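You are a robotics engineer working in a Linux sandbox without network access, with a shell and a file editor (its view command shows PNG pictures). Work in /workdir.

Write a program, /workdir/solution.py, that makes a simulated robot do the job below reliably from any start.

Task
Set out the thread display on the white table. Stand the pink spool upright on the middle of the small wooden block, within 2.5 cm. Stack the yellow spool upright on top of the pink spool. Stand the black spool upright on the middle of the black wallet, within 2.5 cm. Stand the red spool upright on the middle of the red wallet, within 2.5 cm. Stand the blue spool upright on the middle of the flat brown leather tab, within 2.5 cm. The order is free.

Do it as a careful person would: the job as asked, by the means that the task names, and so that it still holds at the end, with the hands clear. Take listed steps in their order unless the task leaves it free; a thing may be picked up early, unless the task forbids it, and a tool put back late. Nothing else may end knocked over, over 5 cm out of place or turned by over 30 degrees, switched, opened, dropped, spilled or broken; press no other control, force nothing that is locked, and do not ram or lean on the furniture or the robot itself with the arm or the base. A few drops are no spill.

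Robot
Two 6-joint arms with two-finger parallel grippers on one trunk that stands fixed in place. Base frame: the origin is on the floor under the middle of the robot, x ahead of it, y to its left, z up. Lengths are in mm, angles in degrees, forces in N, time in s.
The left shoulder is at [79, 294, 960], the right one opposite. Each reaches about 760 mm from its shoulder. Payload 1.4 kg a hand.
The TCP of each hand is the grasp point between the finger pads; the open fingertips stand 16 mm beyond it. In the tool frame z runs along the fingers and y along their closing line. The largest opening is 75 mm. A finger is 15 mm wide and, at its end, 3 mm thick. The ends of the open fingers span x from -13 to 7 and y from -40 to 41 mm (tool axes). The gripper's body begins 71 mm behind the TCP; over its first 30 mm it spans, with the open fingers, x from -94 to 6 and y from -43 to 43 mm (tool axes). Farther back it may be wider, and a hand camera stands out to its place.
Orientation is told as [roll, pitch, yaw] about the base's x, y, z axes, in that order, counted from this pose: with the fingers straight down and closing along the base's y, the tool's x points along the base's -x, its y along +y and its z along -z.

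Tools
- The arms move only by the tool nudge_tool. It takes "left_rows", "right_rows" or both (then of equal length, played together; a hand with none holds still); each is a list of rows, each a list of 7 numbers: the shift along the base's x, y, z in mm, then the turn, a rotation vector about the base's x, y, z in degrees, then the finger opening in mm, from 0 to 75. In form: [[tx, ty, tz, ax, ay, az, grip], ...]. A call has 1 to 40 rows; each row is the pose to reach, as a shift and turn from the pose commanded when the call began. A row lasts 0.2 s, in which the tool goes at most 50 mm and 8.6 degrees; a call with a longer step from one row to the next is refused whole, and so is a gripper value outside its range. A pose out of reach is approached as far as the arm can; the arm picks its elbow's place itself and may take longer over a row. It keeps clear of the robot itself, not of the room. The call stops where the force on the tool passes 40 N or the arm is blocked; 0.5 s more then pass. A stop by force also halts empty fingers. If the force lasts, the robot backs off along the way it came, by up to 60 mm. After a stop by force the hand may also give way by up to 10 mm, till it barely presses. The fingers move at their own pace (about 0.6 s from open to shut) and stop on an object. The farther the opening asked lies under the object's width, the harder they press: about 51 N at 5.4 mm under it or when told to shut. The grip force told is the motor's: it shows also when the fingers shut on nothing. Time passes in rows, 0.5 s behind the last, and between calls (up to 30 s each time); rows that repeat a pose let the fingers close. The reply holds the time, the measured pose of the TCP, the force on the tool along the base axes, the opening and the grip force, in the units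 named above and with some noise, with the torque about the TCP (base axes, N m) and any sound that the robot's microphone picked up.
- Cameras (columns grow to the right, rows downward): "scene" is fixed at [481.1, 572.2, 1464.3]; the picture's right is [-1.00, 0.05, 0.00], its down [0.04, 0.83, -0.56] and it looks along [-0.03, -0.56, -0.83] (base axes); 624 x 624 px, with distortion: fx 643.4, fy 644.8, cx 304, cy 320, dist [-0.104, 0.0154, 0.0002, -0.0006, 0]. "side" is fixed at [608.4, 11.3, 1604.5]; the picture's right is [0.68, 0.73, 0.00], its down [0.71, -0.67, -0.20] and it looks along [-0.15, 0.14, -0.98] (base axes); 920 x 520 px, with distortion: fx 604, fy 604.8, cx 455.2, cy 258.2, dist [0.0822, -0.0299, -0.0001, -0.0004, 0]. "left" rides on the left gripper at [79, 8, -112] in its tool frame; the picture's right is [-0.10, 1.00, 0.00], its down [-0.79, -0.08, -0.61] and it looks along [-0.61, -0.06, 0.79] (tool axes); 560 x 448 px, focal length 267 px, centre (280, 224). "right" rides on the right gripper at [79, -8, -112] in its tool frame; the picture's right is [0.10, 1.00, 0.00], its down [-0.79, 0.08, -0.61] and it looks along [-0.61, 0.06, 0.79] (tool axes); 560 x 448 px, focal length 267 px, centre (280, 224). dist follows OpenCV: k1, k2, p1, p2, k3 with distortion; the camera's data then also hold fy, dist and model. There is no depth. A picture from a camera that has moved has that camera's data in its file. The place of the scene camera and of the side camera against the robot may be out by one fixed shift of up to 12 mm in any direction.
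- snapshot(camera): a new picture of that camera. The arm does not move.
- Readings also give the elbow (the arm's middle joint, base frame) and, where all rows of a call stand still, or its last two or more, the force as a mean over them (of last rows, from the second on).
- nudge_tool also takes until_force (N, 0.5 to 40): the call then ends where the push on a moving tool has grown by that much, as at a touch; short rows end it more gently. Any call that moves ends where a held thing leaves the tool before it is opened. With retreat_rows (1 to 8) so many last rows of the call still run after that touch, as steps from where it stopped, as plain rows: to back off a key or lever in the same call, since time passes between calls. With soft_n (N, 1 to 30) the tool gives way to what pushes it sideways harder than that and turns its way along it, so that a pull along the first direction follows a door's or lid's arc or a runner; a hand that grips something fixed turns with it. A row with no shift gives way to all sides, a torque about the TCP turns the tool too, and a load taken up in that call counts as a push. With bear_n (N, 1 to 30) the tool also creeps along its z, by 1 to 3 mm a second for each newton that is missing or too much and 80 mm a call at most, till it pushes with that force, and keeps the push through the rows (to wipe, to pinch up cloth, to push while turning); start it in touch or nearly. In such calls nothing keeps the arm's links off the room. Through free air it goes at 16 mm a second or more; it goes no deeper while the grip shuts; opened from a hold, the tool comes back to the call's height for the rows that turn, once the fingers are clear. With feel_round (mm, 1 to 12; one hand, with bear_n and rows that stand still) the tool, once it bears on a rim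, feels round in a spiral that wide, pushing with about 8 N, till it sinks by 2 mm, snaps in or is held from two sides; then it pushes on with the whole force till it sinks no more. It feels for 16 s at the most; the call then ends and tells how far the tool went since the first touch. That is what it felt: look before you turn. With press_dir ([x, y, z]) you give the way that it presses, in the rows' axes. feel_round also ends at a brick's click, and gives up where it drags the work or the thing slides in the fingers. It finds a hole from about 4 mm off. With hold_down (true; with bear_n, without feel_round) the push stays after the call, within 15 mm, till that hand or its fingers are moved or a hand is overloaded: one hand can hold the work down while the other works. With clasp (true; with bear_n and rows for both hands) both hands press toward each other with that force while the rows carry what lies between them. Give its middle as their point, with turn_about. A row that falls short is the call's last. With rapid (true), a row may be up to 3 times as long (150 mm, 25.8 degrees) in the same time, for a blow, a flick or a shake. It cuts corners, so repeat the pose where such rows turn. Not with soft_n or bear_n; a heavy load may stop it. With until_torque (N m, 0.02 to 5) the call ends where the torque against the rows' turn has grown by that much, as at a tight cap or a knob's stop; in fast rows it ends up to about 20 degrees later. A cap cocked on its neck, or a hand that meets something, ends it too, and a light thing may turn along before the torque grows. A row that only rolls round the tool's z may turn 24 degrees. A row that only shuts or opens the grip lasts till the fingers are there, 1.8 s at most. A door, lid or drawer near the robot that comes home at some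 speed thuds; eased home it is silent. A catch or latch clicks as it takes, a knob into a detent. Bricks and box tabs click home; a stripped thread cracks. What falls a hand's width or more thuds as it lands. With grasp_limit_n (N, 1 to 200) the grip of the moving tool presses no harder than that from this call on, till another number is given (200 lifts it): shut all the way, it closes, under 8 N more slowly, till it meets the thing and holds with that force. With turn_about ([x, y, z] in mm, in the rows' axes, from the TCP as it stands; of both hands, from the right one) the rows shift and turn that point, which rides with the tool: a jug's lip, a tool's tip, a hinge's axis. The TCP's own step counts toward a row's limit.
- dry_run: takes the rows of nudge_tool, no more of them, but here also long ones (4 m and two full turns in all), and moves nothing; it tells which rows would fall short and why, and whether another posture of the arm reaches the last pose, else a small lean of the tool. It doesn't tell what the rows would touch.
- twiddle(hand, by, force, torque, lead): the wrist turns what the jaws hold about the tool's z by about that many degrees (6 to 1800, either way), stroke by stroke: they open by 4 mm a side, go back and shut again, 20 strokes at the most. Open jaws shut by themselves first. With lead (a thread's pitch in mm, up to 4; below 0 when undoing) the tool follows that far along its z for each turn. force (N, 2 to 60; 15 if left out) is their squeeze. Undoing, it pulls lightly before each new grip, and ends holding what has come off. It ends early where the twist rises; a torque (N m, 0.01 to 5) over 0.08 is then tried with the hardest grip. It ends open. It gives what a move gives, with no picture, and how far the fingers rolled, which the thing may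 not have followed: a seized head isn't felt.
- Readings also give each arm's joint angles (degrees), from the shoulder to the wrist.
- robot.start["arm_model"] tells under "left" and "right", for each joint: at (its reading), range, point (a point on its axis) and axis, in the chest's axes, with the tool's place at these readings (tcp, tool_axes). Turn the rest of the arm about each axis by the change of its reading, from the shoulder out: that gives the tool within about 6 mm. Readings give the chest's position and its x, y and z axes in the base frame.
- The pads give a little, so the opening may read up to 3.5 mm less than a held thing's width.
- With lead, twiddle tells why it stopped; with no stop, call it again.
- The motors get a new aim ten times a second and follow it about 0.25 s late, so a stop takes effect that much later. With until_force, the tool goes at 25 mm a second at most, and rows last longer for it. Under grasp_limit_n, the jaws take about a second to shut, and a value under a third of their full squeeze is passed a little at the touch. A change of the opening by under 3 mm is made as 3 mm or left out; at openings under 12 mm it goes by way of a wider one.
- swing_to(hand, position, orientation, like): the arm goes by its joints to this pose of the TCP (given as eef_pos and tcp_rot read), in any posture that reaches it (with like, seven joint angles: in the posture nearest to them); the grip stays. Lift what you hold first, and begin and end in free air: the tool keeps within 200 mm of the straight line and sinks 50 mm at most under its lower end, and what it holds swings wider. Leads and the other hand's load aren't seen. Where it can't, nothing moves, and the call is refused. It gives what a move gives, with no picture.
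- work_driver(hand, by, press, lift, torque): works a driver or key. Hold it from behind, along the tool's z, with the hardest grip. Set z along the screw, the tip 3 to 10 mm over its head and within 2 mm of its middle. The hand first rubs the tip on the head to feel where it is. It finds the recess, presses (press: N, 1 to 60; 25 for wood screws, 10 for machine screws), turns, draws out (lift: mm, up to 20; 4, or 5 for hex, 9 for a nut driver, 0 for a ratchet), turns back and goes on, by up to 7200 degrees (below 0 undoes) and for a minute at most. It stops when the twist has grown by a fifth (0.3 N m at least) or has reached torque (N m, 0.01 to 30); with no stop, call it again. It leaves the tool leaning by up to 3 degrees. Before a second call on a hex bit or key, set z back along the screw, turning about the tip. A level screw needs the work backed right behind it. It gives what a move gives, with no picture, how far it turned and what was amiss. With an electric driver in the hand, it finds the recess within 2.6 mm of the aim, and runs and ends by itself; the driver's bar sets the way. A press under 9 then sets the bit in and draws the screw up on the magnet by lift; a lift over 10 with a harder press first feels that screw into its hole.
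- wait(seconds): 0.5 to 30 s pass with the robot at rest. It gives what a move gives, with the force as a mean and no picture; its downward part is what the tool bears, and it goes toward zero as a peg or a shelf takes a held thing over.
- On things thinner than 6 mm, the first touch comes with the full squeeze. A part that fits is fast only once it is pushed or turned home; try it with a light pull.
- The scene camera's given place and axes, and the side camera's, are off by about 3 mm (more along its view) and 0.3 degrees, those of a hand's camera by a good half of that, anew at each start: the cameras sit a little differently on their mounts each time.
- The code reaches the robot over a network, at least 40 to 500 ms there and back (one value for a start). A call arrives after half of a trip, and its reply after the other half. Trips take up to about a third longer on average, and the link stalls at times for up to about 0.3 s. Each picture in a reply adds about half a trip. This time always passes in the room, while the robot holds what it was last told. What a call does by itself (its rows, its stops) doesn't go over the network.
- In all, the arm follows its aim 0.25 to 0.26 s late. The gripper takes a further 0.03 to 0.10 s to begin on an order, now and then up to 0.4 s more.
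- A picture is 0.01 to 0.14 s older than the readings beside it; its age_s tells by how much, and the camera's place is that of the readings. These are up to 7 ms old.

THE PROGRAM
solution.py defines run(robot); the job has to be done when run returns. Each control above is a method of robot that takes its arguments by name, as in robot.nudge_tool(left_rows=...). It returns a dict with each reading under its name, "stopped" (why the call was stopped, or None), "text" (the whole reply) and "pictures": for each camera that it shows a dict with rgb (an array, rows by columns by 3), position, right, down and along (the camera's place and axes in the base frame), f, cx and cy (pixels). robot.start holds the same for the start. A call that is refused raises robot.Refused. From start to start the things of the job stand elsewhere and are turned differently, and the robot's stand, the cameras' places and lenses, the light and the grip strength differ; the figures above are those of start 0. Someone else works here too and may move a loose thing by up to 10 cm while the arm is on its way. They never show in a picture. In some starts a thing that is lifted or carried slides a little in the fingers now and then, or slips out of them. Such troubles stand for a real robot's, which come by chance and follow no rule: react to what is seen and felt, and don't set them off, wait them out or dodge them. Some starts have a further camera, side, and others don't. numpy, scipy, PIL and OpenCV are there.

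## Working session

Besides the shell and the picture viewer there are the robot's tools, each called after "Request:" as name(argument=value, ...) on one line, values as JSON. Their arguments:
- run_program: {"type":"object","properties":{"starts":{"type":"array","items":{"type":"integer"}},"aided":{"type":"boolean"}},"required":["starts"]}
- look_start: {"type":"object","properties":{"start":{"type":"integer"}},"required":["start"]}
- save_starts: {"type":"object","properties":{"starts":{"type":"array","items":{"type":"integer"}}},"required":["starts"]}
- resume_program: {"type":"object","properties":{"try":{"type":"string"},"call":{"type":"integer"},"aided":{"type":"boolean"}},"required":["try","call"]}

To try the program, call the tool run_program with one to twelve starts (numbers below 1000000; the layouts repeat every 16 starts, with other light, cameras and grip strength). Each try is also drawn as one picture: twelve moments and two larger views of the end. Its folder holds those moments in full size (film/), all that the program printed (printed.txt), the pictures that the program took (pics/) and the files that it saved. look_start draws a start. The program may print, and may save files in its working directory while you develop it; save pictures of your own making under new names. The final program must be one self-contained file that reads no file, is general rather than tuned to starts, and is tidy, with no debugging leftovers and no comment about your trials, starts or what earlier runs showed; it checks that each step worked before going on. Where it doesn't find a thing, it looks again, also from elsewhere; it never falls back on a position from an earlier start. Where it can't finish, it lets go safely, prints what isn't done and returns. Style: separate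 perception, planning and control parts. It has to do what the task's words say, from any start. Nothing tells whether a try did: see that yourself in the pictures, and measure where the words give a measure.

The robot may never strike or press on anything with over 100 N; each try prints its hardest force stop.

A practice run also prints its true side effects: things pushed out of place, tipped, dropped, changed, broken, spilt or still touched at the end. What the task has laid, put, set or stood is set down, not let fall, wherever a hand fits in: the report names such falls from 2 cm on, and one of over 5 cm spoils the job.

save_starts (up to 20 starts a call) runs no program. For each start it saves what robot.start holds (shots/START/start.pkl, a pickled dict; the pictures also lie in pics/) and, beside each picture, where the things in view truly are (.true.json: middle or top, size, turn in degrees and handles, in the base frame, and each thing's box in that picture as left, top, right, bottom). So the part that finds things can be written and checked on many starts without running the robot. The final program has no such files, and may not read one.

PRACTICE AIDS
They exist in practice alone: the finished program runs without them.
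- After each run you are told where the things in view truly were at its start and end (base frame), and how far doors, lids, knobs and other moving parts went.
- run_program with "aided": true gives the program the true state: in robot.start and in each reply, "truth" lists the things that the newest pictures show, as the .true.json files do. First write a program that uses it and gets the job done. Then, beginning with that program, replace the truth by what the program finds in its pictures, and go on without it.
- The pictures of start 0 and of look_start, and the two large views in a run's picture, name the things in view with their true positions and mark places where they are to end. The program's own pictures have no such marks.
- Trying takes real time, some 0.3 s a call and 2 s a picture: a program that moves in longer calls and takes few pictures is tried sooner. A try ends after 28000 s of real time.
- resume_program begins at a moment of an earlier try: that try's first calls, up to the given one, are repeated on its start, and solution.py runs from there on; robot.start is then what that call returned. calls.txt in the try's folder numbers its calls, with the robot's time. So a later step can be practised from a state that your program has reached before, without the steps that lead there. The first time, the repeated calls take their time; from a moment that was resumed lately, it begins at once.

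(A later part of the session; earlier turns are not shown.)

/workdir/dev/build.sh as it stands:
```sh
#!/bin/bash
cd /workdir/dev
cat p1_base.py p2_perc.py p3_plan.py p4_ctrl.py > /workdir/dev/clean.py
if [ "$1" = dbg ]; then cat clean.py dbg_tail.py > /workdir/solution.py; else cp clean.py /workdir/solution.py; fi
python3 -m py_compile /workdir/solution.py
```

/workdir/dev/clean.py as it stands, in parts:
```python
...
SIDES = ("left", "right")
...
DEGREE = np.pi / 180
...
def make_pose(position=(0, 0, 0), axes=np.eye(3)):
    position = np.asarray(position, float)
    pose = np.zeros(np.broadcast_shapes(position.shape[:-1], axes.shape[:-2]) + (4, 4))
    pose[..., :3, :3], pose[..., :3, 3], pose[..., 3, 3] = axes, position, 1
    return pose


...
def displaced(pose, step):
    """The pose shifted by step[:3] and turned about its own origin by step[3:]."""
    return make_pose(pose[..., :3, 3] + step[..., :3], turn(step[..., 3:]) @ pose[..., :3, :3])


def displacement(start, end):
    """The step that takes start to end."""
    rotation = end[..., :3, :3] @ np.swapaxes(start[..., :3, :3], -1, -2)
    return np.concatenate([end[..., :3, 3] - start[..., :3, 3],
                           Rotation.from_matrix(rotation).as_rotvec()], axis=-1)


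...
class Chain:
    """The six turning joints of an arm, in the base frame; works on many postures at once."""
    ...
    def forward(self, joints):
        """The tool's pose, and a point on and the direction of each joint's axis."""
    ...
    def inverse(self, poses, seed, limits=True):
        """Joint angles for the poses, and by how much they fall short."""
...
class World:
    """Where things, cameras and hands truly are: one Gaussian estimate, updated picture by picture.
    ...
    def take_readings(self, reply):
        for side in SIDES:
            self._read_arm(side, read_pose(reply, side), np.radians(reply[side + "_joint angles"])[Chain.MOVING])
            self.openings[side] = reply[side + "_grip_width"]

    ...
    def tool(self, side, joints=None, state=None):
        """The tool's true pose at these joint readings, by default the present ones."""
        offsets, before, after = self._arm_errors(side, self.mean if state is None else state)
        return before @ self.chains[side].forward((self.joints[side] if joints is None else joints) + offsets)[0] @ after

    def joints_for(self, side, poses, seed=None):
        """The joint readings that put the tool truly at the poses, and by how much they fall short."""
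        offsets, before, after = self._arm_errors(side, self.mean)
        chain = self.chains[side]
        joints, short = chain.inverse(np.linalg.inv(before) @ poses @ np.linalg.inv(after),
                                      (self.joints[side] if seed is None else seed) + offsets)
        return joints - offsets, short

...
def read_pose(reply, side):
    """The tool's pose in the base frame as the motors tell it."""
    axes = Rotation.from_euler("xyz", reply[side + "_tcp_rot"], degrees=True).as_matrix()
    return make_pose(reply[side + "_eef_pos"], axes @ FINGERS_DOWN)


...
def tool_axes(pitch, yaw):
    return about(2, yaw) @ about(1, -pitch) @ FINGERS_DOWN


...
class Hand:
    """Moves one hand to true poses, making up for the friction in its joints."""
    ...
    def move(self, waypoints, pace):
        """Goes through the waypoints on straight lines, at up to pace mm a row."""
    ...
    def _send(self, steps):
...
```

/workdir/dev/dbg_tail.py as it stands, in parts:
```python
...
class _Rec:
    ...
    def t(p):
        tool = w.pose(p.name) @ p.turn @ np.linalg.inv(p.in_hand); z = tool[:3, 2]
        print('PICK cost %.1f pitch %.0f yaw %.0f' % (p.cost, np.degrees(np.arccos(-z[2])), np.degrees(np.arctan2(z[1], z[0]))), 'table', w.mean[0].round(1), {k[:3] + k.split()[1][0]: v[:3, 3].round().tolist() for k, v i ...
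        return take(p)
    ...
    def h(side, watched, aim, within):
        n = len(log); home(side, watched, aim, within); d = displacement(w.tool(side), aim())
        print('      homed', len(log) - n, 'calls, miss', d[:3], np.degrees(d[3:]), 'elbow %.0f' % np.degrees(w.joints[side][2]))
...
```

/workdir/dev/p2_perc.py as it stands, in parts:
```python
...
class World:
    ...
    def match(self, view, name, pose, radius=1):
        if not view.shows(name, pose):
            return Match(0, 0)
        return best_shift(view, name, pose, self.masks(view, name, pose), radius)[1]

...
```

```bash
cd /workdir/dev && cat > calls.py <<'E'
import sys,pickle,numpy as np
np.set_printoptions(suppress=True,precision=1,linewidth=220)
log=pickle.load(open('/workdir/runs/'+sys.argv[1]+'/log.pkl','rb'))
for k in range(int(sys.argv[2]),int(sys.argv[3])+1):
    n,a,r=log[k]
    if n!='nudge_tool':
        print(k,n,a.get('camera',''), [ (t['name'][:12],t.get('centre')) for t in r.get('truth',[]) if 'spool' in t['name'] and len(sys.argv)>4]); continue
    s='left' if 'left_rows' in a else 'right'; rows=np.array(a[s+'_rows'])
    if isinstance(r,str): print(k,r); continue
    print(k,s[0],len(rows),rows[-1],'->',np.array(r[s+'_eef_pos']),np.array(r[s+'_tcp_rot']),'J',np.array(r[s+'_joint angles'])[[0,1,3,4,5,6]],'F',np.array(r[s+'_ft_force']).round(),r[s+'_grip_width'],(r['stopped'] or '')[:40])
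E
python3 calls.py 007_start2 21 58
```

```text
21 r 14 [131.7  10.7  51.7   0.2  -1.5  -4.3  18. ] -> [684.4 -79.1 750.8] [  2.2 -47.   12.8] J [19.9 76.  45.5 11.5 93.   4.8] F [2. 2. 1.] 28.1 
22 snapshot right []
23 r 9 [ -8.8   0.3 -48.5  -1.2   3.8   2.9  18. ] -> [673.3 -81.5 699.6] [  1.8 -43.   15.3] J [19.7 83.2 40.5 13.2 91.2  3.2] F [-2.  0.  2.] 28.1 
24 r 2 [ 5.8  2.2  4.4  0.  -0.7 -0.7 18. ] -> [678.6 -79.2 700.4] [  1.8 -43.6  15.3] J [19.7 85.1 36.6 14.7 91.3  3.3] F [3. 1. 0.] 28.1 
25 r 2 [ 1.2  2.5 10.4  0.2 -0.4  0.  18. ] -> [675.9 -78.8 699.1] [  1.9 -43.5  15.1] J [19.9 84.3 38.6 13.6 91.4  3.5] F [-1. -0. -1.] 28.1 
26 r 2 [ 0.4  2.5 -1.7 -0.3  0.1  0.8 18. ] -> [677.4 -77.4 701.6] [  1.6 -43.1  15.6] J [20.  85.3 35.7 15.9 91.4  3.2] F [ 2.  0. -1.] 28.1 
27 r 2 [ 4.1  3.1 10.9  1.1 -1.4 -0.3 18. ] -> [676.7 -76.6 701.2] [  2.  -43.7  15.3] J [20.  84.3 38.2 13.9 91.3  3.4] F [ 0.  0. -2.] 28.1 
28 snapshot right []
29 r 3 [ 2.   2.1 -2.7 -0.1 -0.2  0.9 18. ] -> [684.2 -73.1 709.9] [  2.  -45.2  15.8] J [20.  85.1 35.3 14.4 91.   3. ] F [ 0.  0. -1.] 28.1 
30 r 2 [-0.8 -1.1 -2.4  0.   0.3 -1.  18. ] -> [684.6 -72.8 710.9] [  2.3 -44.7  15.1] J [20.1 85.8 33.3 16.1 91.2  3.5] F [11.  4. -3.] 28.1 
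31 r 2 [ 1.5  2.3  5.1  0.3 -1.2  1.  18. ] -> [680.6 -73.3 705.2] [  2.  -44.7  15.9] J [20.1 84.7 37.  13.6 90.9  3. ] F [ 2.  1. -1.] 28.1 
32 r 2 [-1.1 -1.8 -6.3 -0.3  0.9 -1.1 18. ] -> [685.4 -71.8 711.3] [  1.9 -45.2  15.6] J [20.2 85.6 33.9 15.2 91.4  3.2] F [ 5.  2. -1.] 28.1 
33 r 2 [ 1.1  0.5  4.7  0.9 -0.5  0.4 18. ] -> [681.9 -72.7 706. ] [  2.4 -45.1  15.3] J [20.1 84.6 37.1 13.1 91.   3.4] F [-4. -2.  1.] 28.1 
34 snapshot right []
35 r 4 [-1.2 -0.6 -8.1 -1.8  2.2 -2.  18. ] -> [671.6 -76.9 681.3] [  1.  -40.1  14.6] J [20.4 92.5 23.8 23.7 92.8  4.5] F [10.  4. -5.] 28.1 
36 r 4 [18.2  7.5 39.   1.8 -4.7 -0.  18. ] -> [704.6 -64.9 744.6] [  2.4 -48.8  13.3] J [20.4 88.3 22.7 20.2 93.   4.7] F [ 2.  1. -0.] 27.4 stopped in row 4 (right hand): the arm w
37 r 5 [ 1.7  0.6 31.5  0.1 -0.4  0.  18. ] -> [708.3 -63.8 783.9] [  2.5 -49.5  13.2] J [20.4 86.5 17.8 26.2 93.   4.7] F [-5. -2.  4.] 27.4 
38 snapshot scene []
39 snapshot side []
40 snapshot left []
41 snapshot right []
42 r 5 [-33.4 -14.2 -48.7  -1.5   3.3  -7.8  18. ] -> [671.9 -80.1 727.9] [  1.7 -45.1   6.2] J [21.4 77.1 47.5 11.  99.  10.7] F [-15.  -7.   3.] 27.4 
43 snapshot right []
44 r 5 [-1.  -0.4 30.3 -0.1  0.3  0.  18. ] -> [664.2 -82.8 741.4] [  0.8 -42.9   6.8] J [21.4 74.6 48.1 15.1 99.  10.7] F [-7. -3.  2.] 27.4 
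45 snapshot scene []
46 snapshot side []
47 snapshot left []
48 snapshot right []
49 r 9 [24.2  5.9 -6.2  1.7 -4.7  8.  18. ] -> [689.9 -74.  748. ] [  2.  -48.4  13.6] J [20.2 77.8 43.3 10.5 92.9  4.3] F [-4. -1.  2.] 27.4 
50 snapshot right []
51 r 8 [ -2.5  -2.1 -45.1  -1.5   4.3   2.2  18. ] -> [673.7 -81.2 672.7] [  1.2 -40.4  16.4] J [19.7 94.4 22.1 23.1 91.   2.5] F [ 7.  3. -5.] 27.4 
52 r 5 [16.9  6.7 43.4  2.3 -4.8 -0.3 18. ] -> [710.1 -68.2 755.2] [  2.6 -51.2  15.4] J [19.6 84.2 30.3 14.3 90.7  2.7] F [-15.  -5.   4.] 27.4 
53 r 7 [-25.9  -7.5 -57.9  -3.3   7.1  -0.   18. ] -> [669.1 -81.6 663.9] [  0.9 -39.2  16.6] J [19.8 96.9 18.3 25.6 91.1  2.5] F [ 5.  1. -5.] 27.4 
54 r 6 [18.6 13.  52.1  3.1 -5.7  0.7 18. ] -> [708.3 -63.8 761.5] [  2.9 -51.1  15.6] J [19.9 83.2 30.8 14.9 90.5  2.7] F [-11.  -4.   3.] 27.4 
55 r 7 [-25.2 -12.1 -63.6  -3.7   6.8  -0.2  18. ] -> [670.1 -79.1 664. ] [  0.7 -39.7  17. ] J [20.1 97.8 16.8 25.8 91.3  2.4] F [ 2.  1. -2.] 27.4 
56 snapshot right []
57 r 5 [ 0.9  0.3 33.1  0.3 -0.8 -0.  18. ] -> [691.5 -71.3 734.5] [  1.2 -46.   16.6] J [20.1 84.3 31.7 18.  91.3  2.4] F [-14.  -6.   6.] 27.4 
58 snapshot scene []
```

```bash
cd /workdir && cat > solution.py <<'E'
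import numpy as np
np.set_printoptions(suppress=True,precision=1,linewidth=220)
def run(robot):
    def show(tag,r): print(tag,r['clock'],np.array(r['right_eef_pos']),np.array(r['right_tcp_rot']),np.array(r['right_joint angles'])[[0,1,3,4,5,6]],np.array(r['right_ft_force']))
    for k in range(10): show('w',robot.wait(seconds=0.5))
    r=robot.wait(seconds=5); show('w5',r); print(r['text'][:900])
    for k in range(3): show('w',robot.wait(seconds=0.5))
    show('up',robot.nudge_tool(right_rows=[[0,0,5*k,0,0,0,18] for k in range(1,9)]))
    for k in range(6): show('w',robot.wait(seconds=0.5))
E
sed -n 20,37p runs/007_start2/calls.txt | tr '\n' ';'
```

```text
20 31.2 s snapshot;21 35.0 s nudge_tool;22 35.0 s snapshot;23 37.6 s nudge_tool;24 38.6 s nudge_tool;25 39.6 s nudge_tool;26 40.5 s nudge_tool;27 41.5 s nudge_tool;28 41.6 s snapshot;29 42.9 s nudge_tool;30 43.9 s nudge_tool;31 44.9 s nudge_tool;32 45.8 s nudge_tool;33 46.8 s nudge_tool;34 46.9 s snapshot;35 48.5 s nudge_tool;36 50.3 s nudge_tool;37 51.9 s nudge_tool;
```

Request:
resume_program(try="007_start2", call=33, aided=true)

```text
start 2: the program ran to its end; ended at 75 s after 21 calls; force stops 0; side effects: red spool is still touched; picture: runs/008_start2/film.png
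truly, at the start (base frame, mm): thread spool middle [428.0, 125.0, 678.0], turned 152.0 degrees; wooden riser block middle [550.0, 220.0, 695.0], turned -142.0 degrees; thread spool middle [412.0, 28.0, 678.0], turned 22.0 degrees; thread spool middle [566.0, 49.0, 678.0], turned -82.0 degrees; leather wallet middle [704.0, 54.0, 662.0], turned -28.0 degrees; thread spool middle [541.0, -84.0, 678.0], turned 65.0 degrees; leather wallet middle [670.0, -70.0, 662.0], turned 180.0 degrees; thread spool middle [424.0, -75.0, 678.0], turned 40.0 degrees; leather cuff tab middle [440.0, -150.0, 651.0], turned 180.0 degrees; trainer middle [592.0, 465.0, 1023.0], turned -52.0 degrees
truly, at the end (base frame, mm): thread spool middle [428.0, 125.0, 678.0], turned 152.0 degrees; wooden riser block middle [550.0, 220.0, 695.0], turned -142.0 degrees; thread spool middle [412.0, 28.0, 678.0], turned 22.0 degrees; thread spool middle [566.0, 49.0, 678.0], turned -82.0 degrees; leather wallet middle [704.0, 54.0, 662.0], turned -28.0 degrees; thread spool middle [668.0, -70.0, 742.0], turned 62.0 degrees; leather wallet middle [670.0, -70.0, 662.0], turned 180.0 degrees; thread spool middle [424.0, -75.0, 678.0], turned 40.0 degrees; leather cuff tab middle [440.0, -150.0, 651.0], turned 180.0 degrees; slipper middle [615.0, -260.0, 690.0], turned -40.0 degrees; trainer middle [592.0, 465.0, 1023.0], turned -52.0 degrees; loafer middle [455.0, -360.0, 692.0], turned -48.0 degrees
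 3.4] [-3.9 -1.5 -0.6]
w 51.0 [681.9 -72.6 706.3] [  2.4 -45.1  15.3] [20.1 84.6 37.1 13.1 91.   3.4] [-4.2 -1.1 -0.7]
w 52.1 [682.1 -72.5 706.6] [  2.4 -45.1  15.3] [20.1 84.6 37.1 13.1 91.   3.4] [-3.1 -1.4 -0.6]
w 53.1 [682.1 -72.5 706.6] [  2.4 -45.1  15.3] [20.1 84.6 37.1 13.1 91.   3.4] [-3.4 -0.8  0.3]
w 54.2 [682.2 -72.5 706.7] [  2.4 -45.1  15.3] [20.1 84.6 37.1 13.1 91.   3.4] [-2.3 -0.7 -0.7]
w 55.2 [682.2 -72.5 706.8] [  2.4 -45.2  15.3] [20.1 84.6 37.1 13.1 91.   3.4] [-2.9 -0.7 -0.9]
w 56.3 [682.3 -72.4 706.9] [  2.4 -45.2  15.3] [20.1 84.6 37.1 13.1 91.   3.4] [-3.6 -1.1  0.1]
w 57.4 [682.3 -72.4 707. ] [  2.4 -45.2  15.3] [20.1 84.6 37.  13.1 91.   3.4] [-2.4 -0.6 -0.5]
w5 62.9 [682.4 -72.4 707.2] [  2.4 -45.2  15.3] [20.1 84.6 37.  13.1 91.   3.4] [-2.7  0.   0. ]
clock: 62.9
left_eef_pos: [319.7, 242.5, 897.5]
left_tcp_rot: [0.1, -23.4, -26.2]
left_ft_force: [1.9, -0.4, -0.5]
left_mean force: [1.6, -0.67, 0.19]
left_moment: [0.01, 0.02, 0.02]
left_grip_width: 75.1
left_finger_force: 0.0
left_joint angles: [11.1, -9.9, 0.0, 133.2, 34.0, 84.1, -13.9]
left_elbow: [35.1, 305.0, 1219.9]
right_eef_pos: [682.4, -72.4, 707.2]
right_tcp_rot: [2.4, -45.2, 15.3]
right_ft_force: [-2.7, 0.0, 0.0]
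right_mean force: [-2.52, -0.99, -0.19]
right_moment: [0.01, -0.01, -0.02]
right_grip_width: 28.1
right_finger_force: 58.2
right_joint angles: [20.1, 84.6, 0.0, 37.0, 13.1, 91.0, 3.4]
right_elbow: [326.1, -203.1, 985.0]
chest position: [0.1, 0.0, 960.0]
chest axes: [[1.0, 0.0, 0.0], [0.0, 1.0, 0.0], [0.0, 0.0, 1.0]]
w 64.0 [682.4 -72.4 707.2] [  2.4 -45.2  15.3] [20.1 84.6 37.  13.1 91.   3.4] [-2.8 -1.  -0.6]
w 65.0 [682.5 -72.3 707.3] [  2.4 -45.2  15.3] [20.1 84.6 37.  13.1 91.   3.4] [-2.4 -0.5 -1. ]
w 66.1 [682.5 -72.3 707.4] [  2.4 -45.3  15.3] [20.1 84.6 37.  13.1 91.   3.4] [-2.6 -0.7  0.8]
up 68.2 [681.5 -72.2 739.2] [  2.4 -44.9  15.4] [20.1 79.9 39.  16.1 91.   3.4] [ 7.7  2.7 -4.5]
w 69.3 [681.2 -72.5 738.7] [  2.4 -44.7  15.4] [20.1 80.  38.9 16.4 91.   3.4] [ 3.8  0.8 -2. ]
w 70.3 [681.2 -72.5 738.8] [  2.4 -44.7  15.4] [20.1 80.  38.9 16.4 91.   3.4] [ 3.1  1.  -2.2]
w 71.4 [681.3 -72.5 739. ] [  2.4 -44.8  15.4] [20.1 80.  38.9 16.4 91.   3.4] [ 3.1  1.6 -2.7]
w 72.5 [681.3 -72.5 739.1] [  2.4 -44.8  15.4] [20.1 80.  38.9 16.4 91.   3.4] [ 3.   1.4 -2.4]
w 73.6 [681.3 -72.4 739.2] [  2.4 -44.8  15.4] [20.1 80.  38.9 16.4 91.   3.4] [ 2.9  1.8 -2.3]
w 74.6 [681.4 -72.4 739.3] [  2.4 -44.8  15.4] [20.1 79.9 38.9 16.4 91.   3.4] [ 3.   0.9 -2.3]
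```

```bash
cd /workdir/dev && ./build.sh dbg && cat > track.py <<'E'
import sys,pickle,numpy as np
exec(open('clean.py').read())
np.set_printoptions(suppress=True,precision=2,linewidth=220)
def track(run):
    log=pickle.load(open('/workdir/runs/'+run+'/log.pkl','rb')); st=log[0][2]
    ch={s:Chain(st,s) for s in SIDES}; cmd={s:read_pose(st,s) for s in SIDES}; out=[]
    for k,(n,a,r) in enumerate(log):
        if n!='nudge_tool' or isinstance(r,str): continue
        s='left' if 'left_rows' in a else 'right'; row=np.array(a[s+'_rows'][-1])
        cmd[s]=displaced(cmd[s],np.r_[row[:3],np.radians(row[3:6])])
        if r['stopped']: cmd[s]=read_pose(r,s)
        J=np.radians(r[s+'_joint angles'])[Chain.MOVING]
        q=ch[s].inverse(read_pose(r,s),J,limits=False)[0]; c=ch[s].inverse(cmd[s],J,limits=False)[0]
        out.append((k,s,len(a[s+'_rows']),np.degrees(c),np.degrees(q),np.degrees(J),displacement(cmd[s],read_pose(r,s))[:3]))
    return out
if __name__=='__main__':
  for k,s,n,c,q,J,d in track(sys.argv[1]):
    if int(sys.argv[2])<=k<=int(sys.argv[3]): print(k,s[0],n,'cmd',c,'err',q-c,'model-J',(q-J).round(1),'xyz',d.round(1))
E
python3 track.py 007_start2 7 57
```

```text
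7 r 14 cmd [ 23.86  48.77 103.07 -15.42  93.25   4.59] err [-0.23 -1.    0.67  0.97 -0.39 -0.33] model-J [ 0.  -0.  -0.1  0.  -0.   0.1] xyz [-3.5 -2.8  2.9]
9 r 5 cmd [ 23.89  54.02 100.56 -19.8   92.44   4.79] err [-0.12 -0.61  0.27  0.29  0.24 -0.25] model-J [-0.   0.   0.   0.1 -0.   0. ] xyz [ 0.5 -2.   3.3]
10 r 2 cmd [ 23.31  52.72 101.38 -18.29  92.61   4.33] err [ 0.19  0.7  -0.3  -0.47  0.06 -0.05] model-J [-0.   0.  -0.   0.   0.1  0.1] xyz [ 0.2  1.7 -3.5]
11 r 2 cmd [ 23.21  52.35 101.38 -18.25  92.82   4.91] err [ 0.18  1.06 -0.36 -0.36 -0.11 -0.06] model-J [-0.   0.  -0.1  0.1  0.   0.1] xyz [-1.3  1.5 -6.7]
12 r 2 cmd [ 23.1   51.99 101.44 -18.99  92.74   4.02] err [ 0.22  0.81 -0.15  0.02 -0.13  0.3 ] model-J [ 0.  -0.  -0.1  0.1 -0.1 -0.1] xyz [-3.2  1.5 -6.5]
14 r 9 cmd [ 23.21  61.72  98.33 -25.1   92.41   4.27] err [ 0.11 -0.69  0.53  0.45  0.28  0.06] model-J [ 0.  0. -0.  0. -0.  0.] xyz [-1.9 -0.5  2.5]
15 r 2 cmd [ 23.31  62.29  98.11 -25.4   92.32   4.66] err [ 0.07 -0.65  0.41  0.46  0.29 -0.21] model-J [-0.   0.  -0.1  0.1  0.   0. ] xyz [-1.1 -0.8  2.7]
17 r 2 cmd [ 23.31  62.29  98.11 -25.4   92.32   4.66] err [ 0.01 -0.74  0.5   0.26  0.16 -0.27] model-J [ 0.  -0.1  0.  -0.  -0.1 -0. ] xyz [-0.5 -0.8  3.6]
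18 r 2 cmd [ 23.31  62.29  98.11 -25.4   92.32   4.66] err [-0.01 -0.64  0.52 -0.07  0.13 -0.24] model-J [-0.  -0.1  0.  -0.1 -0.   0. ] xyz [ 0.  -0.7  3.4]
19 r 3 cmd [ 23.31  59.18  99.42 -23.25  92.32   4.66] err [-0.01  1.11 -0.03 -0.51  0.11 -0.29] model-J [ 0.  -0.  -0.   0.  -0.1 -0. ] xyz [-2.9 -1.9 -8.5]
21 r 14 cmd [19.81 76.18 47.51 10.16 93.12  4.97] err [ 0.13 -0.08 -2.19  1.45 -0.12 -0.12] model-J [ 0.   0.1 -0.2  0.1  0.   0.1] xyz [ 5.1  3.7 11.9]
23 r 9 cmd [19.64 84.43 39.67 13.68 90.8   2.88] err [ 0.08 -1.25  0.84 -0.4   0.39  0.33] model-J [ 0.  -0.   0.   0.1 -0.   0. ] xyz [2.7 1.  9.2]
24 r 2 cmd [19.82 85.76 36.2  15.13 91.6   3.4 ] err [-0.05 -0.71  0.53 -0.52 -0.34 -0.18] model-J [ 0.1 -0.1  0.1 -0.1 -0.  -0.1] xyz [2.2 1.1 5.6]
25 r 2 cmd [20.   84.29 37.07 15.25 91.69  3.54] err [-0.1  -0.1   1.73 -1.75 -0.3  -0.07] model-J [-0.  -0.1  0.2 -0.1 -0.  -0. ] xyz [-1.6 -1.  -6. ]
26 r 2 cmd [20.18 85.55 34.75 16.48 91.45  2.85] err [-0.2  -0.2   0.79 -0.47 -0.07  0.33] model-J [-0.   0.  -0.2  0.1 -0.  -0. ] xyz [-0.5 -2.1 -1.8]
27 r 2 cmd [20.22 83.78 36.81 14.49 91.26  3.47] err [-0.19  0.51  1.38 -0.69 -0.01 -0.07] model-J [ 0.  -0.  -0.  -0.1 -0.1 -0. ] xyz [ -5.4  -4.4 -13.1]
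29 r 3 cmd [20.25 85.51 33.93 15.49 90.77  2.76] err [-0.21 -0.53  1.6  -1.23  0.22  0.22] model-J [ 0.  -0.1  0.2 -0.1 -0.  -0. ] xyz [ 0.1 -3.  -1.7]
30 r 2 cmd [20.29 85.83 33.65 15.79 91.39  3.55] err [-0.22  0.08 -0.58  0.49 -0.21 -0.03] model-J [-0.   0.1 -0.2  0.2 -0.   0. ] xyz [ 1.3 -1.6  1.8]
31 r 2 cmd [20.33 84.28 36.39 13.37 90.77  2.78] err [-0.2   0.37  0.66  0.21  0.19  0.21] model-J [ 0.  -0.   0.  -0.   0.1 -0. ] xyz [-4.2 -4.5 -9. ]
32 r 2 cmd [20.36 85.86 34.03 15.07 91.54  3.56] err [-0.17 -0.19 -0.3   0.3  -0.2  -0.34] model-J [-0.   0.1 -0.2  0.2 -0.1  0. ] xyz [ 1.7 -1.2  3.4]
33 r 2 cmd [20.13 84.55 36.11 13.55 90.64  3.6 ] err [-0.01  0.12  0.96 -0.43  0.36 -0.21] model-J [ 0.   0.1 -0.   0.   0.  -0. ] xyz [-2.9 -2.5 -6.6]
35 r 4 cmd [20.65 91.55 21.97 23.44 93.07  4.8 ] err [-0.19  1.11  1.53  0.36 -0.31 -0.32] model-J [ 0.1  0.2 -0.3  0.1 -0.  -0. ] xyz [-12.   -6.1 -23.2]
36 r 4 cmd [20.48 88.6  22.09 20.53 92.99  4.72] err [0. 0. 0. 0. 0. 0.] model-J [ 0.1  0.3 -0.6  0.3 -0.   0. ] xyz [0. 0. 0.]
37 r 5 cmd [20.48 85.12 22.27 23.44 92.99  4.72] err [-0.02  1.7  -5.05  3.04  0.02 -0.01] model-J [ 0.1  0.3 -0.6  0.3  0.   0. ] xyz [2.  0.5 7.8]
42 r 5 cmd [21.65 77.36 47.36 10.4  99.7  10.69] err [-0.29 -0.21  0.02  0.67 -0.71  0.07] model-J [-0.   0.  -0.1  0.1 -0.   0.1] xyz [-1.  -1.6  0.5]
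44 r 5 cmd [21.65 73.34 48.22 13.86 99.7  10.69] err [-0.24  1.33 -0.24  1.37 -0.62  0.08] model-J [ 0.   0.1 -0.1  0.1  0.1  0.1] xyz [ -7.6  -3.9 -16.3]
49 r 9 cmd [20.07 77.9  43.51  8.29 92.71  4.09] err [ 0.12 -0.09 -0.2   2.22  0.2   0.27] model-J [-0.   0.   0.   0.   0.   0.1] xyz [-6.1 -1.1 -3.6]
51 r 8 cmd [19.57 90.36 25.46 18.39 90.63  2.34] err [ 0.14  4.01 -3.33  4.7   0.3   0.17] model-J [ 0.  -0.   0.  -0.  -0.1  0. ] xyz [-19.8  -6.2 -33.8]
52 r 5 cmd [19.55 85.47 28.7  14.8  90.5   2.95] err [ 0.09 -1.43  1.86 -0.64  0.19 -0.3 ] model-J [ 0.  -0.2  0.3 -0.1 -0.  -0.1] xyz [-0.3  0.2  5.3]
53 r 7 cmd [19.9  92.79 22.39 21.57 91.25  2.67] err [-0.03  4.2  -4.2   4.06 -0.1  -0.15] model-J [ 0.1  0.1 -0.1  0.   0.1  0. ] xyz [-15.4  -5.7 -28.1]
54 r 6 cmd [20.13 85.29 29.57 15.44 90.26  2.99] err [-0.15 -2.08  1.2  -0.57  0.24 -0.25] model-J [ 0.1  0.  -0.  -0.  -0.   0. ] xyz [ 5.2 -0.9 17.4]
55 r 7 cmd [20.18 93.44 23.04 21.51 91.21  2.35] err [-0.09  3.96 -5.5   3.86  0.05  0.01] model-J [-0.  -0.4  0.7 -0.4 -0.  -0. ] xyz [ -7.9  -4.2 -16.5]
57 r 5 cmd [20.18 85.04 33.22 18.82 91.21  2.35] err [-0.09 -0.71 -1.69 -0.69  0.09  0.06] model-J [-0.   0.  -0.2  0.1 -0.   0. ] xyz [12.7  3.3 20.9]
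```

```bash
cd /workdir && python3 - <<'E'
import pickle,numpy as np
log=pickle.load(open('runs/007_start2/log.pkl','rb'))
rows=np.round(log[51][1]['right_rows'],2).tolist(); print(np.array(rows))
open('solution.py','w').write('''import numpy as np
np.set_printoptions(suppress=True,precision=1,linewidth=220)
def run(robot):
    def show(tag,r): print(tag,r['clock'],np.array(r['right_eef_pos']),np.array(r['right_joint angles'])[[0,1,3,4,5,6]])
    def watch(n):
        P=[robot.snapshot(camera='right')['pictures']['right']['position'] for k in range(n)]
        print('z',np.array(P)[:,2])
    robot.wait(seconds=3)
    show('up',robot.nudge_tool(right_rows=[[0,0,5*k,0,0,0,18] for k in range(1,9)]))
    watch(8)
    rows=%r
    show('dn',robot.nudge_tool(right_rows=rows))
    watch(20)
    for k in range(3): show('w',robot.wait(seconds=0.5))
''' % rows)
E
```

```text
[[ -2.19  -0.87  -4.34  -0.31   0.87   0.12  18.  ]
 [ -2.17  -1.03 -10.52  -0.49   1.4    0.44  18.  ]
 [ -2.17  -1.26 -18.96  -0.72   2.11   0.88  18.  ]
 [ -2.21  -1.53 -28.15  -0.98   2.89   1.35  18.  ]
 [ -2.31  -1.8  -36.56  -1.22   3.6    1.78  18.  ]
 [ -2.45  -2.01 -42.71  -1.39   4.12   2.1   18.  ]
 [ -2.52  -2.11 -45.09  -1.46   4.32   2.23  18.  ]
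 [ -2.52  -2.11 -45.09  -1.46   4.32   2.23  18.  ]]
```

Request:
resume_program(try="007_start2", call=50, aided=true)

```text
start 2: the program ran to its end; ended at 88 s after 34 calls; force stops 0; side effects: red spool is still touched; picture: runs/009_start2/film.png
truly, at the start (base frame, mm): thread spool middle [428.0, 125.0, 678.0], turned 152.0 degrees; wooden riser block middle [550.0, 220.0, 695.0], turned -142.0 degrees; thread spool middle [412.0, 28.0, 678.0], turned 22.0 degrees; thread spool middle [566.0, 49.0, 678.0], turned -82.0 degrees; leather wallet middle [704.0, 54.0, 662.0], turned -28.0 degrees; thread spool middle [541.0, -84.0, 678.0], turned 65.0 degrees; leather wallet middle [670.0, -70.0, 662.0], turned 180.0 degrees; thread spool middle [424.0, -75.0, 678.0], turned 40.0 degrees; leather cuff tab middle [440.0, -150.0, 651.0], turned 180.0 degrees; trainer middle [592.0, 465.0, 1023.0], turned -52.0 degrees
truly, at the end (base frame, mm): thread spool middle [428.0, 125.0, 678.0], turned 152.0 degrees; wooden riser block middle [550.0, 220.0, 695.0], turned -142.0 degrees; thread spool middle [412.0, 28.0, 678.0], turned 22.0 degrees; thread spool middle [566.0, 49.0, 678.0], turned -82.0 degrees; leather wallet middle [704.0, 54.0, 662.0], turned -28.0 degrees; thread spool middle [656.0, -79.0, 724.0], turned 58.0 degrees; leather wallet middle [671.0, -70.0, 662.0], turned -180.0 degrees; thread spool middle [424.0, -75.0, 678.0], turned 40.0 degrees; leather cuff tab middle [440.0, -150.0, 651.0], turned 180.0 degrees; slipper middle [615.0, -260.0, 690.0], turned -40.0 degrees; loafer middle [455.0, -360.0, 692.0], turned -48.0 degrees; trainer middle [592.0, 465.0, 1023.0], turned -52.0 degrees
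up 79.7 [686.4 -76.  764.4] [20.1 75.6 43.  14.4 92.9  4.3]
z [785.5 785.5 785.4 785.3 785.3 785.3 785.3 785.3]
dn 82.7 [683.2 -78.2 724.7] [19.7 86.5 27.4 23.7 90.8  2.4]
z [754.3 753.7 755.5 755.4 755.1 754.9 755.1 755.  755.  755.1 755.  754.9 753.8 753.  753.  753.  753.  753.  753.  753. ]
w 85.6 [682.2 -78.6 721.6] [19.7 87.1 26.8 24.1 90.9  2.4]
w 86.7 [682.2 -78.7 721.6] [19.7 87.  26.8 24.  90.9  2.4]
w 87.7 [682.2 -78.7 721.7] [19.6 87.  26.8 24.  90.9  2.4]
```

```bash
cd /workdir && python3 - <<'E'
open('solution.py','w').write('''import numpy as np
np.set_printoptions(suppress=True,precision=1,linewidth=220)
def run(robot):
    def show(tag,r): print(tag,r['clock'],np.array(r['right_eef_pos']),np.array(r['right_joint angles'])[[0,1,3,4,5,6]],np.array(r['right_ft_force']))
    def watch(n):
        P=[robot.snapshot(camera='right')['pictures']['right']['position'] for k in range(n)]
        print('z',np.array(P)[:,2]); print('x',np.array(P)[:,0])
    watch(30)
    for k in range(8): show('w',robot.wait(seconds=0.5))
''')
E
grep -n "" runs/009_start2/calls.txt | sed -n 48,64p | tr '\n' ';'
```

```text
48:48 64.2 s snapshot;49:49 73.8 s nudge_tool;50:50 73.8 s snapshot;51:51 77.5 s wait;52:52 79.7 s nudge_tool;53:53 79.8 s snapshot;54:54 79.9 s snapshot;55:55 80.0 s snapshot;56:56 80.1 s snapshot;57:57 80.2 s snapshot;58:58 80.2 s snapshot;59:59 80.3 s snapshot;60:60 80.5 s snapshot;61:61 82.7 s nudge_tool;62:62 82.7 s snapshot;63:63 82.8 s snapshot;64:64 82.9 s snapshot;
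```

Request:
resume_program(try="007_start2", call=50, aided=true)

```text
start 2: the program ran to its end; ended at 85 s after 38 calls; force stops 0; side effects: red spool is still touched; picture: runs/010_start2/film.png
truly, at the start (base frame, mm): thread spool middle [428.0, 125.0, 678.0], turned 152.0 degrees; wooden riser block middle [550.0, 220.0, 695.0], turned -142.0 degrees; thread spool middle [412.0, 28.0, 678.0], turned 22.0 degrees; thread spool middle [566.0, 49.0, 678.0], turned -82.0 degrees; leather wallet middle [704.0, 54.0, 662.0], turned -28.0 degrees; thread spool middle [541.0, -84.0, 678.0], turned 65.0 degrees; leather wallet middle [670.0, -70.0, 662.0], turned 180.0 degrees; thread spool middle [424.0, -75.0, 678.0], turned 40.0 degrees; leather cuff tab middle [440.0, -150.0, 651.0], turned 180.0 degrees; trainer middle [592.0, 465.0, 1023.0], turned -52.0 degrees
truly, at the end (base frame, mm): thread spool middle [428.0, 125.0, 678.0], turned 152.0 degrees; wooden riser block middle [550.0, 220.0, 695.0], turned -142.0 degrees; thread spool middle [412.0, 28.0, 678.0], turned 22.0 degrees; thread spool middle [566.0, 49.0, 678.0], turned -82.0 degrees; leather wallet middle [704.0, 54.0, 662.0], turned -28.0 degrees; thread spool middle [675.0, -70.0, 750.0], turned 55.0 degrees; leather wallet middle [671.0, -70.0, 662.0], turned -180.0 degrees; thread spool middle [424.0, -75.0, 678.0], turned 40.0 degrees; leather cuff tab middle [440.0, -150.0, 651.0], turned 180.0 degrees; slipper middle [615.0, -260.0, 690.0], turned -40.0 degrees; trainer middle [592.0, 465.0, 1023.0], turned -52.0 degrees; loafer middle [455.0, -360.0, 692.0], turned -48.0 degrees
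z [764.1 764.1 764.1 764.1 764.1 764.1 764.1 764.1 764.1 764.1 764.1 764.1 764.1 764.1 764.1 764.1 764.1 764.1 764.1 764.1 764.1 764.1 764.1 764.1 764.1 764.1 764.1 764.1 764.1 764.1]
x [559.  559.  559.  559.  559.  559.  559.  559.  559.  559.  559.  559.  559.  559.  559.  559.  559.1 559.1 559.1 559.1 559.1 559.1 559.1 559.1 559.1 559.1 559.1 559.1 559.1 559.1]
w 77.8 [689.  -74.6 746.2] [20.2 78.2 42.7 11.3 93.   4.5] [-5.9 -0.7  1.1]
w 78.9 [689.  -74.6 746.2] [20.2 78.2 42.7 11.3 93.   4.5] [-6.2 -0.6  1.6]
w 79.9 [689.  -74.6 746.2] [20.2 78.2 42.7 11.3 93.   4.5] [-6.2 -1.9  1.4]
w 81.0 [689.1 -74.7 746.2] [20.2 78.2 42.7 11.3 93.   4.5] [-6.5 -1.6  1.3]
w 82.0 [689.1 -74.7 746.1] [20.2 78.2 42.7 11.3 93.   4.5] [-4.8 -1.9  2.5]
w 83.1 [689.1 -74.7 746.1] [20.2 78.2 42.6 11.3 93.   4.5] [-6.1 -2.2  2.4]
w 84.2 [689.1 -74.7 746.1] [20.2 78.2 42.6 11.3 93.   4.5] [-5.1 -2.3  2.1]
w 85.2 [689.2 -74.8 746.1] [20.2 78.2 42.6 11.3 93.   4.5] [-5.  -3.3  1.5]
```

```bash
cd /workdir && python3 - <<'E'
import pickle,numpy as np,glob,collections,re
log=pickle.load(open('runs/007_start2/log.pkl','rb'))
for k in (21,35,36,37,51,53): print(k,[l for l in log[k][2]['text'].split('\n') if not re.match('(left|right|chest|clock)',l)], [k for k in log[k][2] if not re.match('(left|right|chest|clock)',k)], log[k][2]['clock']-log[k-2][2].get('clock',0))
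C=collections.Counter()
for f in glob.glob('runs/007*/log.pkl'):
    for n,a,r in pickle.load(open(f,'rb')):
        if isinstance(r,dict):
            for l in r['text'].split('\n'):
                if not re.match('(left_|right_|chest|clock)',l): C[re.sub(r'[-\d.]+','#',l)[:200]]+=1
print(C.most_common(20))
E
cd dev; for s in 0 3 4 5 6 7 8; do python3 - <<E
from track import *
T=track('007_start$s'); E=np.array([q-c for k,s,n,c,q,J,d in T]); S=np.array([s for k,s,*_ in T])
for sd in SIDES:
    if (S==sd).any(): print($s,sd,'sd',E[S==sd].std(0),'max',np.abs(E[S==sd]).max(0))
E
done
```

```text
21 [] ['stopped', 'text', 'truth', 'pictures'] 3.8999999999999986
35 [] ['stopped', 'text', 'truth', 'pictures'] 1.7000000000000028
36 ['stops so far: 1', 'stopped in row 4 (right hand): the arm was blocked; the commanded pose is now the measured one'] ['stopped', 'text', 'stops so far', 'stopped in row 4 (right hand)', 'truth', 'pictures'] 50.3
37 ['stops so far: 1'] ['stopped', 'text', 'stops so far', 'truth', 'pictures'] 3.3999999999999986
51 ['stops so far: 1'] ['stopped', 'text', 'stops so far', 'truth', 'pictures'] 2.6000000000000085
53 ['stops so far: 1'] ['stopped', 'text', 'stops so far', 'truth', 'pictures'] 3.5999999999999943
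[('taken', 879), ("right joints allow a turn about the tool's z of: [#, #]", 586), ("left joints allow a turn about the tool's z of: [#, #]", 510), ('stops so far: #', 98), ('stopped in row # (right hand): the arm was blocked; the commanded pose is now the measured one', 2)]
0 left sd [0. 0. 0. 0. 0. 0.] max [0.37 0.34 0.32 0.21 0.52 0.44]
0 right sd [0.18 0.76 0.51 0.43 0.33 0.25] max [0.58 1.45 1.35 1.27 1.   0.63]
3 left sd [0.19 0.71 0.47 0.43 0.29 0.22] max [0.56 1.24 1.28 1.14 0.7  0.6 ]
3 right sd [0.21 0.54 0.43 0.48 0.28 0.23] max [0.5  1.04 1.29 0.85 0.57 0.42]
4 left sd [0.2  0.65 0.45 0.49 0.31 0.29] max [0.41 1.14 1.12 1.36 0.61 0.66]
4 right sd [0.18 0.73 0.49 0.51 0.35 0.28] max [0.55 1.42 1.69 1.27 0.77 0.53]
5 left sd [0.2  0.67 0.39 0.45 0.31 0.28] max [0.64 1.35 0.92 1.16 0.69 0.73]
5 right sd [0.22 0.69 0.48 0.41 0.38 0.29] max [0.39 1.13 1.38 0.86 0.65 0.55]
6 left sd [0.19 0.73 0.48 0.48 0.31 0.25] max [0.43 1.6  1.3  1.57 0.65 0.66]
6 right sd [0.23 0.42 0.45 0.38 0.27 0.38] max [0.41 0.81 0.81 0.58 0.46 0.72]
7 left sd [0.19 0.79 0.43 0.43 0.32 0.24] max [0.57 1.55 1.07 0.96 0.75 0.47]
7 right sd [0.14 0.96 0.77 0.49 0.29 0.28] max [0.28 1.99 2.49 1.31 0.6  0.52]
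8 left sd [0.2  0.73 0.43 0.48 0.31 0.27] max [0.56 1.25 1.15 1.19 0.64 0.53]
8 right sd [0.19 0.79 0.64 0.58 0.34 0.29] max [0.39 1.49 1.76 1.49 0.61 0.62]
```

```bash
cd /workdir && python3 - <<'E'
import pickle,numpy as np
log=pickle.load(open('runs/007_start2/log.pkl','rb'))
rows=np.round(log[51][1]['right_rows'],3).tolist()
open('solution.py','w').write('''import numpy as np
np.set_printoptions(suppress=True,precision=1,linewidth=220)
def run(robot):
    def show(tag,r): print(tag,r['clock'],np.array(r['right_eef_pos']),np.array(r['right_joint angles'])[[0,1,3,4,5,6]],np.array(r['right_ft_force']))
    def watch(n):
        P=[robot.snapshot(camera='right')['pictures']['right']['position'] for k in range(n)]
        print('z',np.array(P)[:,2]); print('x',np.array(P)[:,0])
    rows=%r
    show('dn',robot.nudge_tool(right_rows=rows))
    watch(24)
    for k in range(3): show('w',robot.wait(seconds=0.5))
''' % rows)
E
```

```text
(no output)
```

Request:
resume_program(try="007_start2", call=50, aided=true)

```text
start 2: the program ran to its end; ended at 82 s after 28 calls; force stops 0; side effects: red spool is still touched; picture: runs/011_start2/film.png
truly, at the start (base frame, mm): thread spool middle [428.0, 125.0, 678.0], turned 152.0 degrees; wooden riser block middle [550.0, 220.0, 695.0], turned -142.0 degrees; thread spool middle [412.0, 28.0, 678.0], turned 22.0 degrees; thread spool middle [566.0, 49.0, 678.0], turned -82.0 degrees; leather wallet middle [704.0, 54.0, 662.0], turned -28.0 degrees; thread spool middle [541.0, -84.0, 678.0], turned 65.0 degrees; leather wallet middle [670.0, -70.0, 662.0], turned 180.0 degrees; thread spool middle [424.0, -75.0, 678.0], turned 40.0 degrees; leather cuff tab middle [440.0, -150.0, 651.0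], turned 180.0 degrees; trainer middle [592.0, 465.0, 1023.0], turned -52.0 degrees
truly, at the end (base frame, mm): thread spool middle [428.0, 125.0, 678.0], turned 152.0 degrees; wooden riser block middle [550.0, 220.0, 695.0], turned -142.0 degrees; thread spool middle [412.0, 28.0, 678.0], turned 22.0 degrees; thread spool middle [566.0, 49.0, 678.0], turned -82.0 degrees; leather wallet middle [704.0, 54.0, 662.0], turned -28.0 degrees; thread spool middle [654.0, -80.0, 702.0], turned 58.0 degrees; leather wallet middle [671.0, -70.0, 662.0], turned -180.0 degrees; thread spool middle [424.0, -75.0, 678.0], turned 40.0 degrees; leather cuff tab middle [440.0, -150.0, 651.0], turned 180.0 degrees; slipper middle [615.0, -260.0, 690.0], turned -40.0 degrees; loafer middle [455.0, -360.0, 692.0], turned -48.0 degrees; trainer middle [592.0, 465.0, 1023.0], turned -52.0 degrees
dn 76.1 [679.2 -79.2 681.6] [19.7 95.2 18.9 24.3 91.1  2.4] [ 4.5  1.5 -2.4]
z [712.2 706.7 702.3 700.2 697.8 698.3 701.4 705.1 707.8 708.4 708.8 711.  711.3 711.1 710.8 710.7 710.8 710.8 710.8 710.8 710.8 710.7 710.8 710.8]
x [553.2 550.1 547.3 545.9 544.7 544.2 545.6 548.4 550.8 551.7 551.9 552.8 554.1 554.4 554.3 554.2 554.3 554.4 554.4 554.4 554.5 554.4 554.4 554.5]
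w 79.4 [685.2 -77.2 685.1] [19.7 95.7 18.  23.1 91.1  2.4] [ 4.7  2.1 -3.1]
w 80.5 [692.1 -74.7 694.5] [19.7 95.1 18.1 21.7 91.1  2.4] [ 4.3  1.4 -1.5]
w 81.5 [692.1 -74.7 694.5] [19.7 95.1 18.1 21.7 91.1  2.4] [ 4.3  2.5 -2.6]
```

```bash
cd /workdir && cat dev/clean.py > solution.py && cat >> solution.py <<'E'
np.set_printoptions(suppress=True,precision=1,linewidth=220)
import pickle
def run(robot):
    w=World(robot.start); h=Hand(robot,w,'right'); out=[]
    def mv(end,rows,gain,ramp_rows,hold):
        start=w.tool('right'); step=displacement(start,end); sh=np.arange(1,rows+1)/rows
        path=displaced(start,np.outer(sh**2*(3-2*sh),step)); J=[w.joints['right']]
        for p in path: J.append(w.joints_for('right',p,J[-1])[0])
        prev=J[0]; off=h.command-prev-h.lead; cmds=[h.command]; F=Hand.FRICTION/0.85*gain
        for j in J[1:]+[J[-1]]*hold:
            h.lead=np.clip(h.lead+np.clip(8*(j-prev),-2*F/ramp_rows,2*F/ramp_rows),-F,F); cmds.append(j+off+h.lead); prev=j
        poses=w.chains['right'].forward(np.array(cmds))[0]; h.command=cmds[-1]
        h._send(displacement(poses[0],poses[1:]))
        a=displacement(end,w.tool('right')); ja=w.joints['right']-J[-1]; e=w.joints['right']-h.command
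        w.take_readings(robot.wait(seconds=1)); b=displacement(end,w.tool('right'))
        out.append((rows,gain,ramp_rows,J[-1]-J[0],ja,e,a,b))
        return np.linalg.norm(a[:3]),np.linalg.norm(a[:3]-b[:3])
    for name,base in (('far',make_pose([660,-60,150],tool_axes(45*DEGREE,15*DEGREE))),('near',make_pose([450,-80,170],tool_axes(30*DEGREE,15*DEGREE)))):
        h.move([base],20); print(name,np.degrees(w.joints['right']))
        for var in [(2,.85,1,1),(6,.85,1,1),(6,.85,3,1),(12,.85,1,1),(12,.85,4,1),(12,.5,4,1),(12,1.2,4,1),(20,.85,5,1)]:
            rng=np.random.default_rng(1); r=[mv(displaced(base,rng.normal(size=6)*[3,3,4,.008,.008,.008]),*var) for k in range(7)]
            print(var,np.array(r)[:,0],'mean %.1f drift %.1f'%tuple(np.mean(r,0)))
    pickle.dump(out,open('out.pkl','wb'))
E
```

```text
(no output)
```

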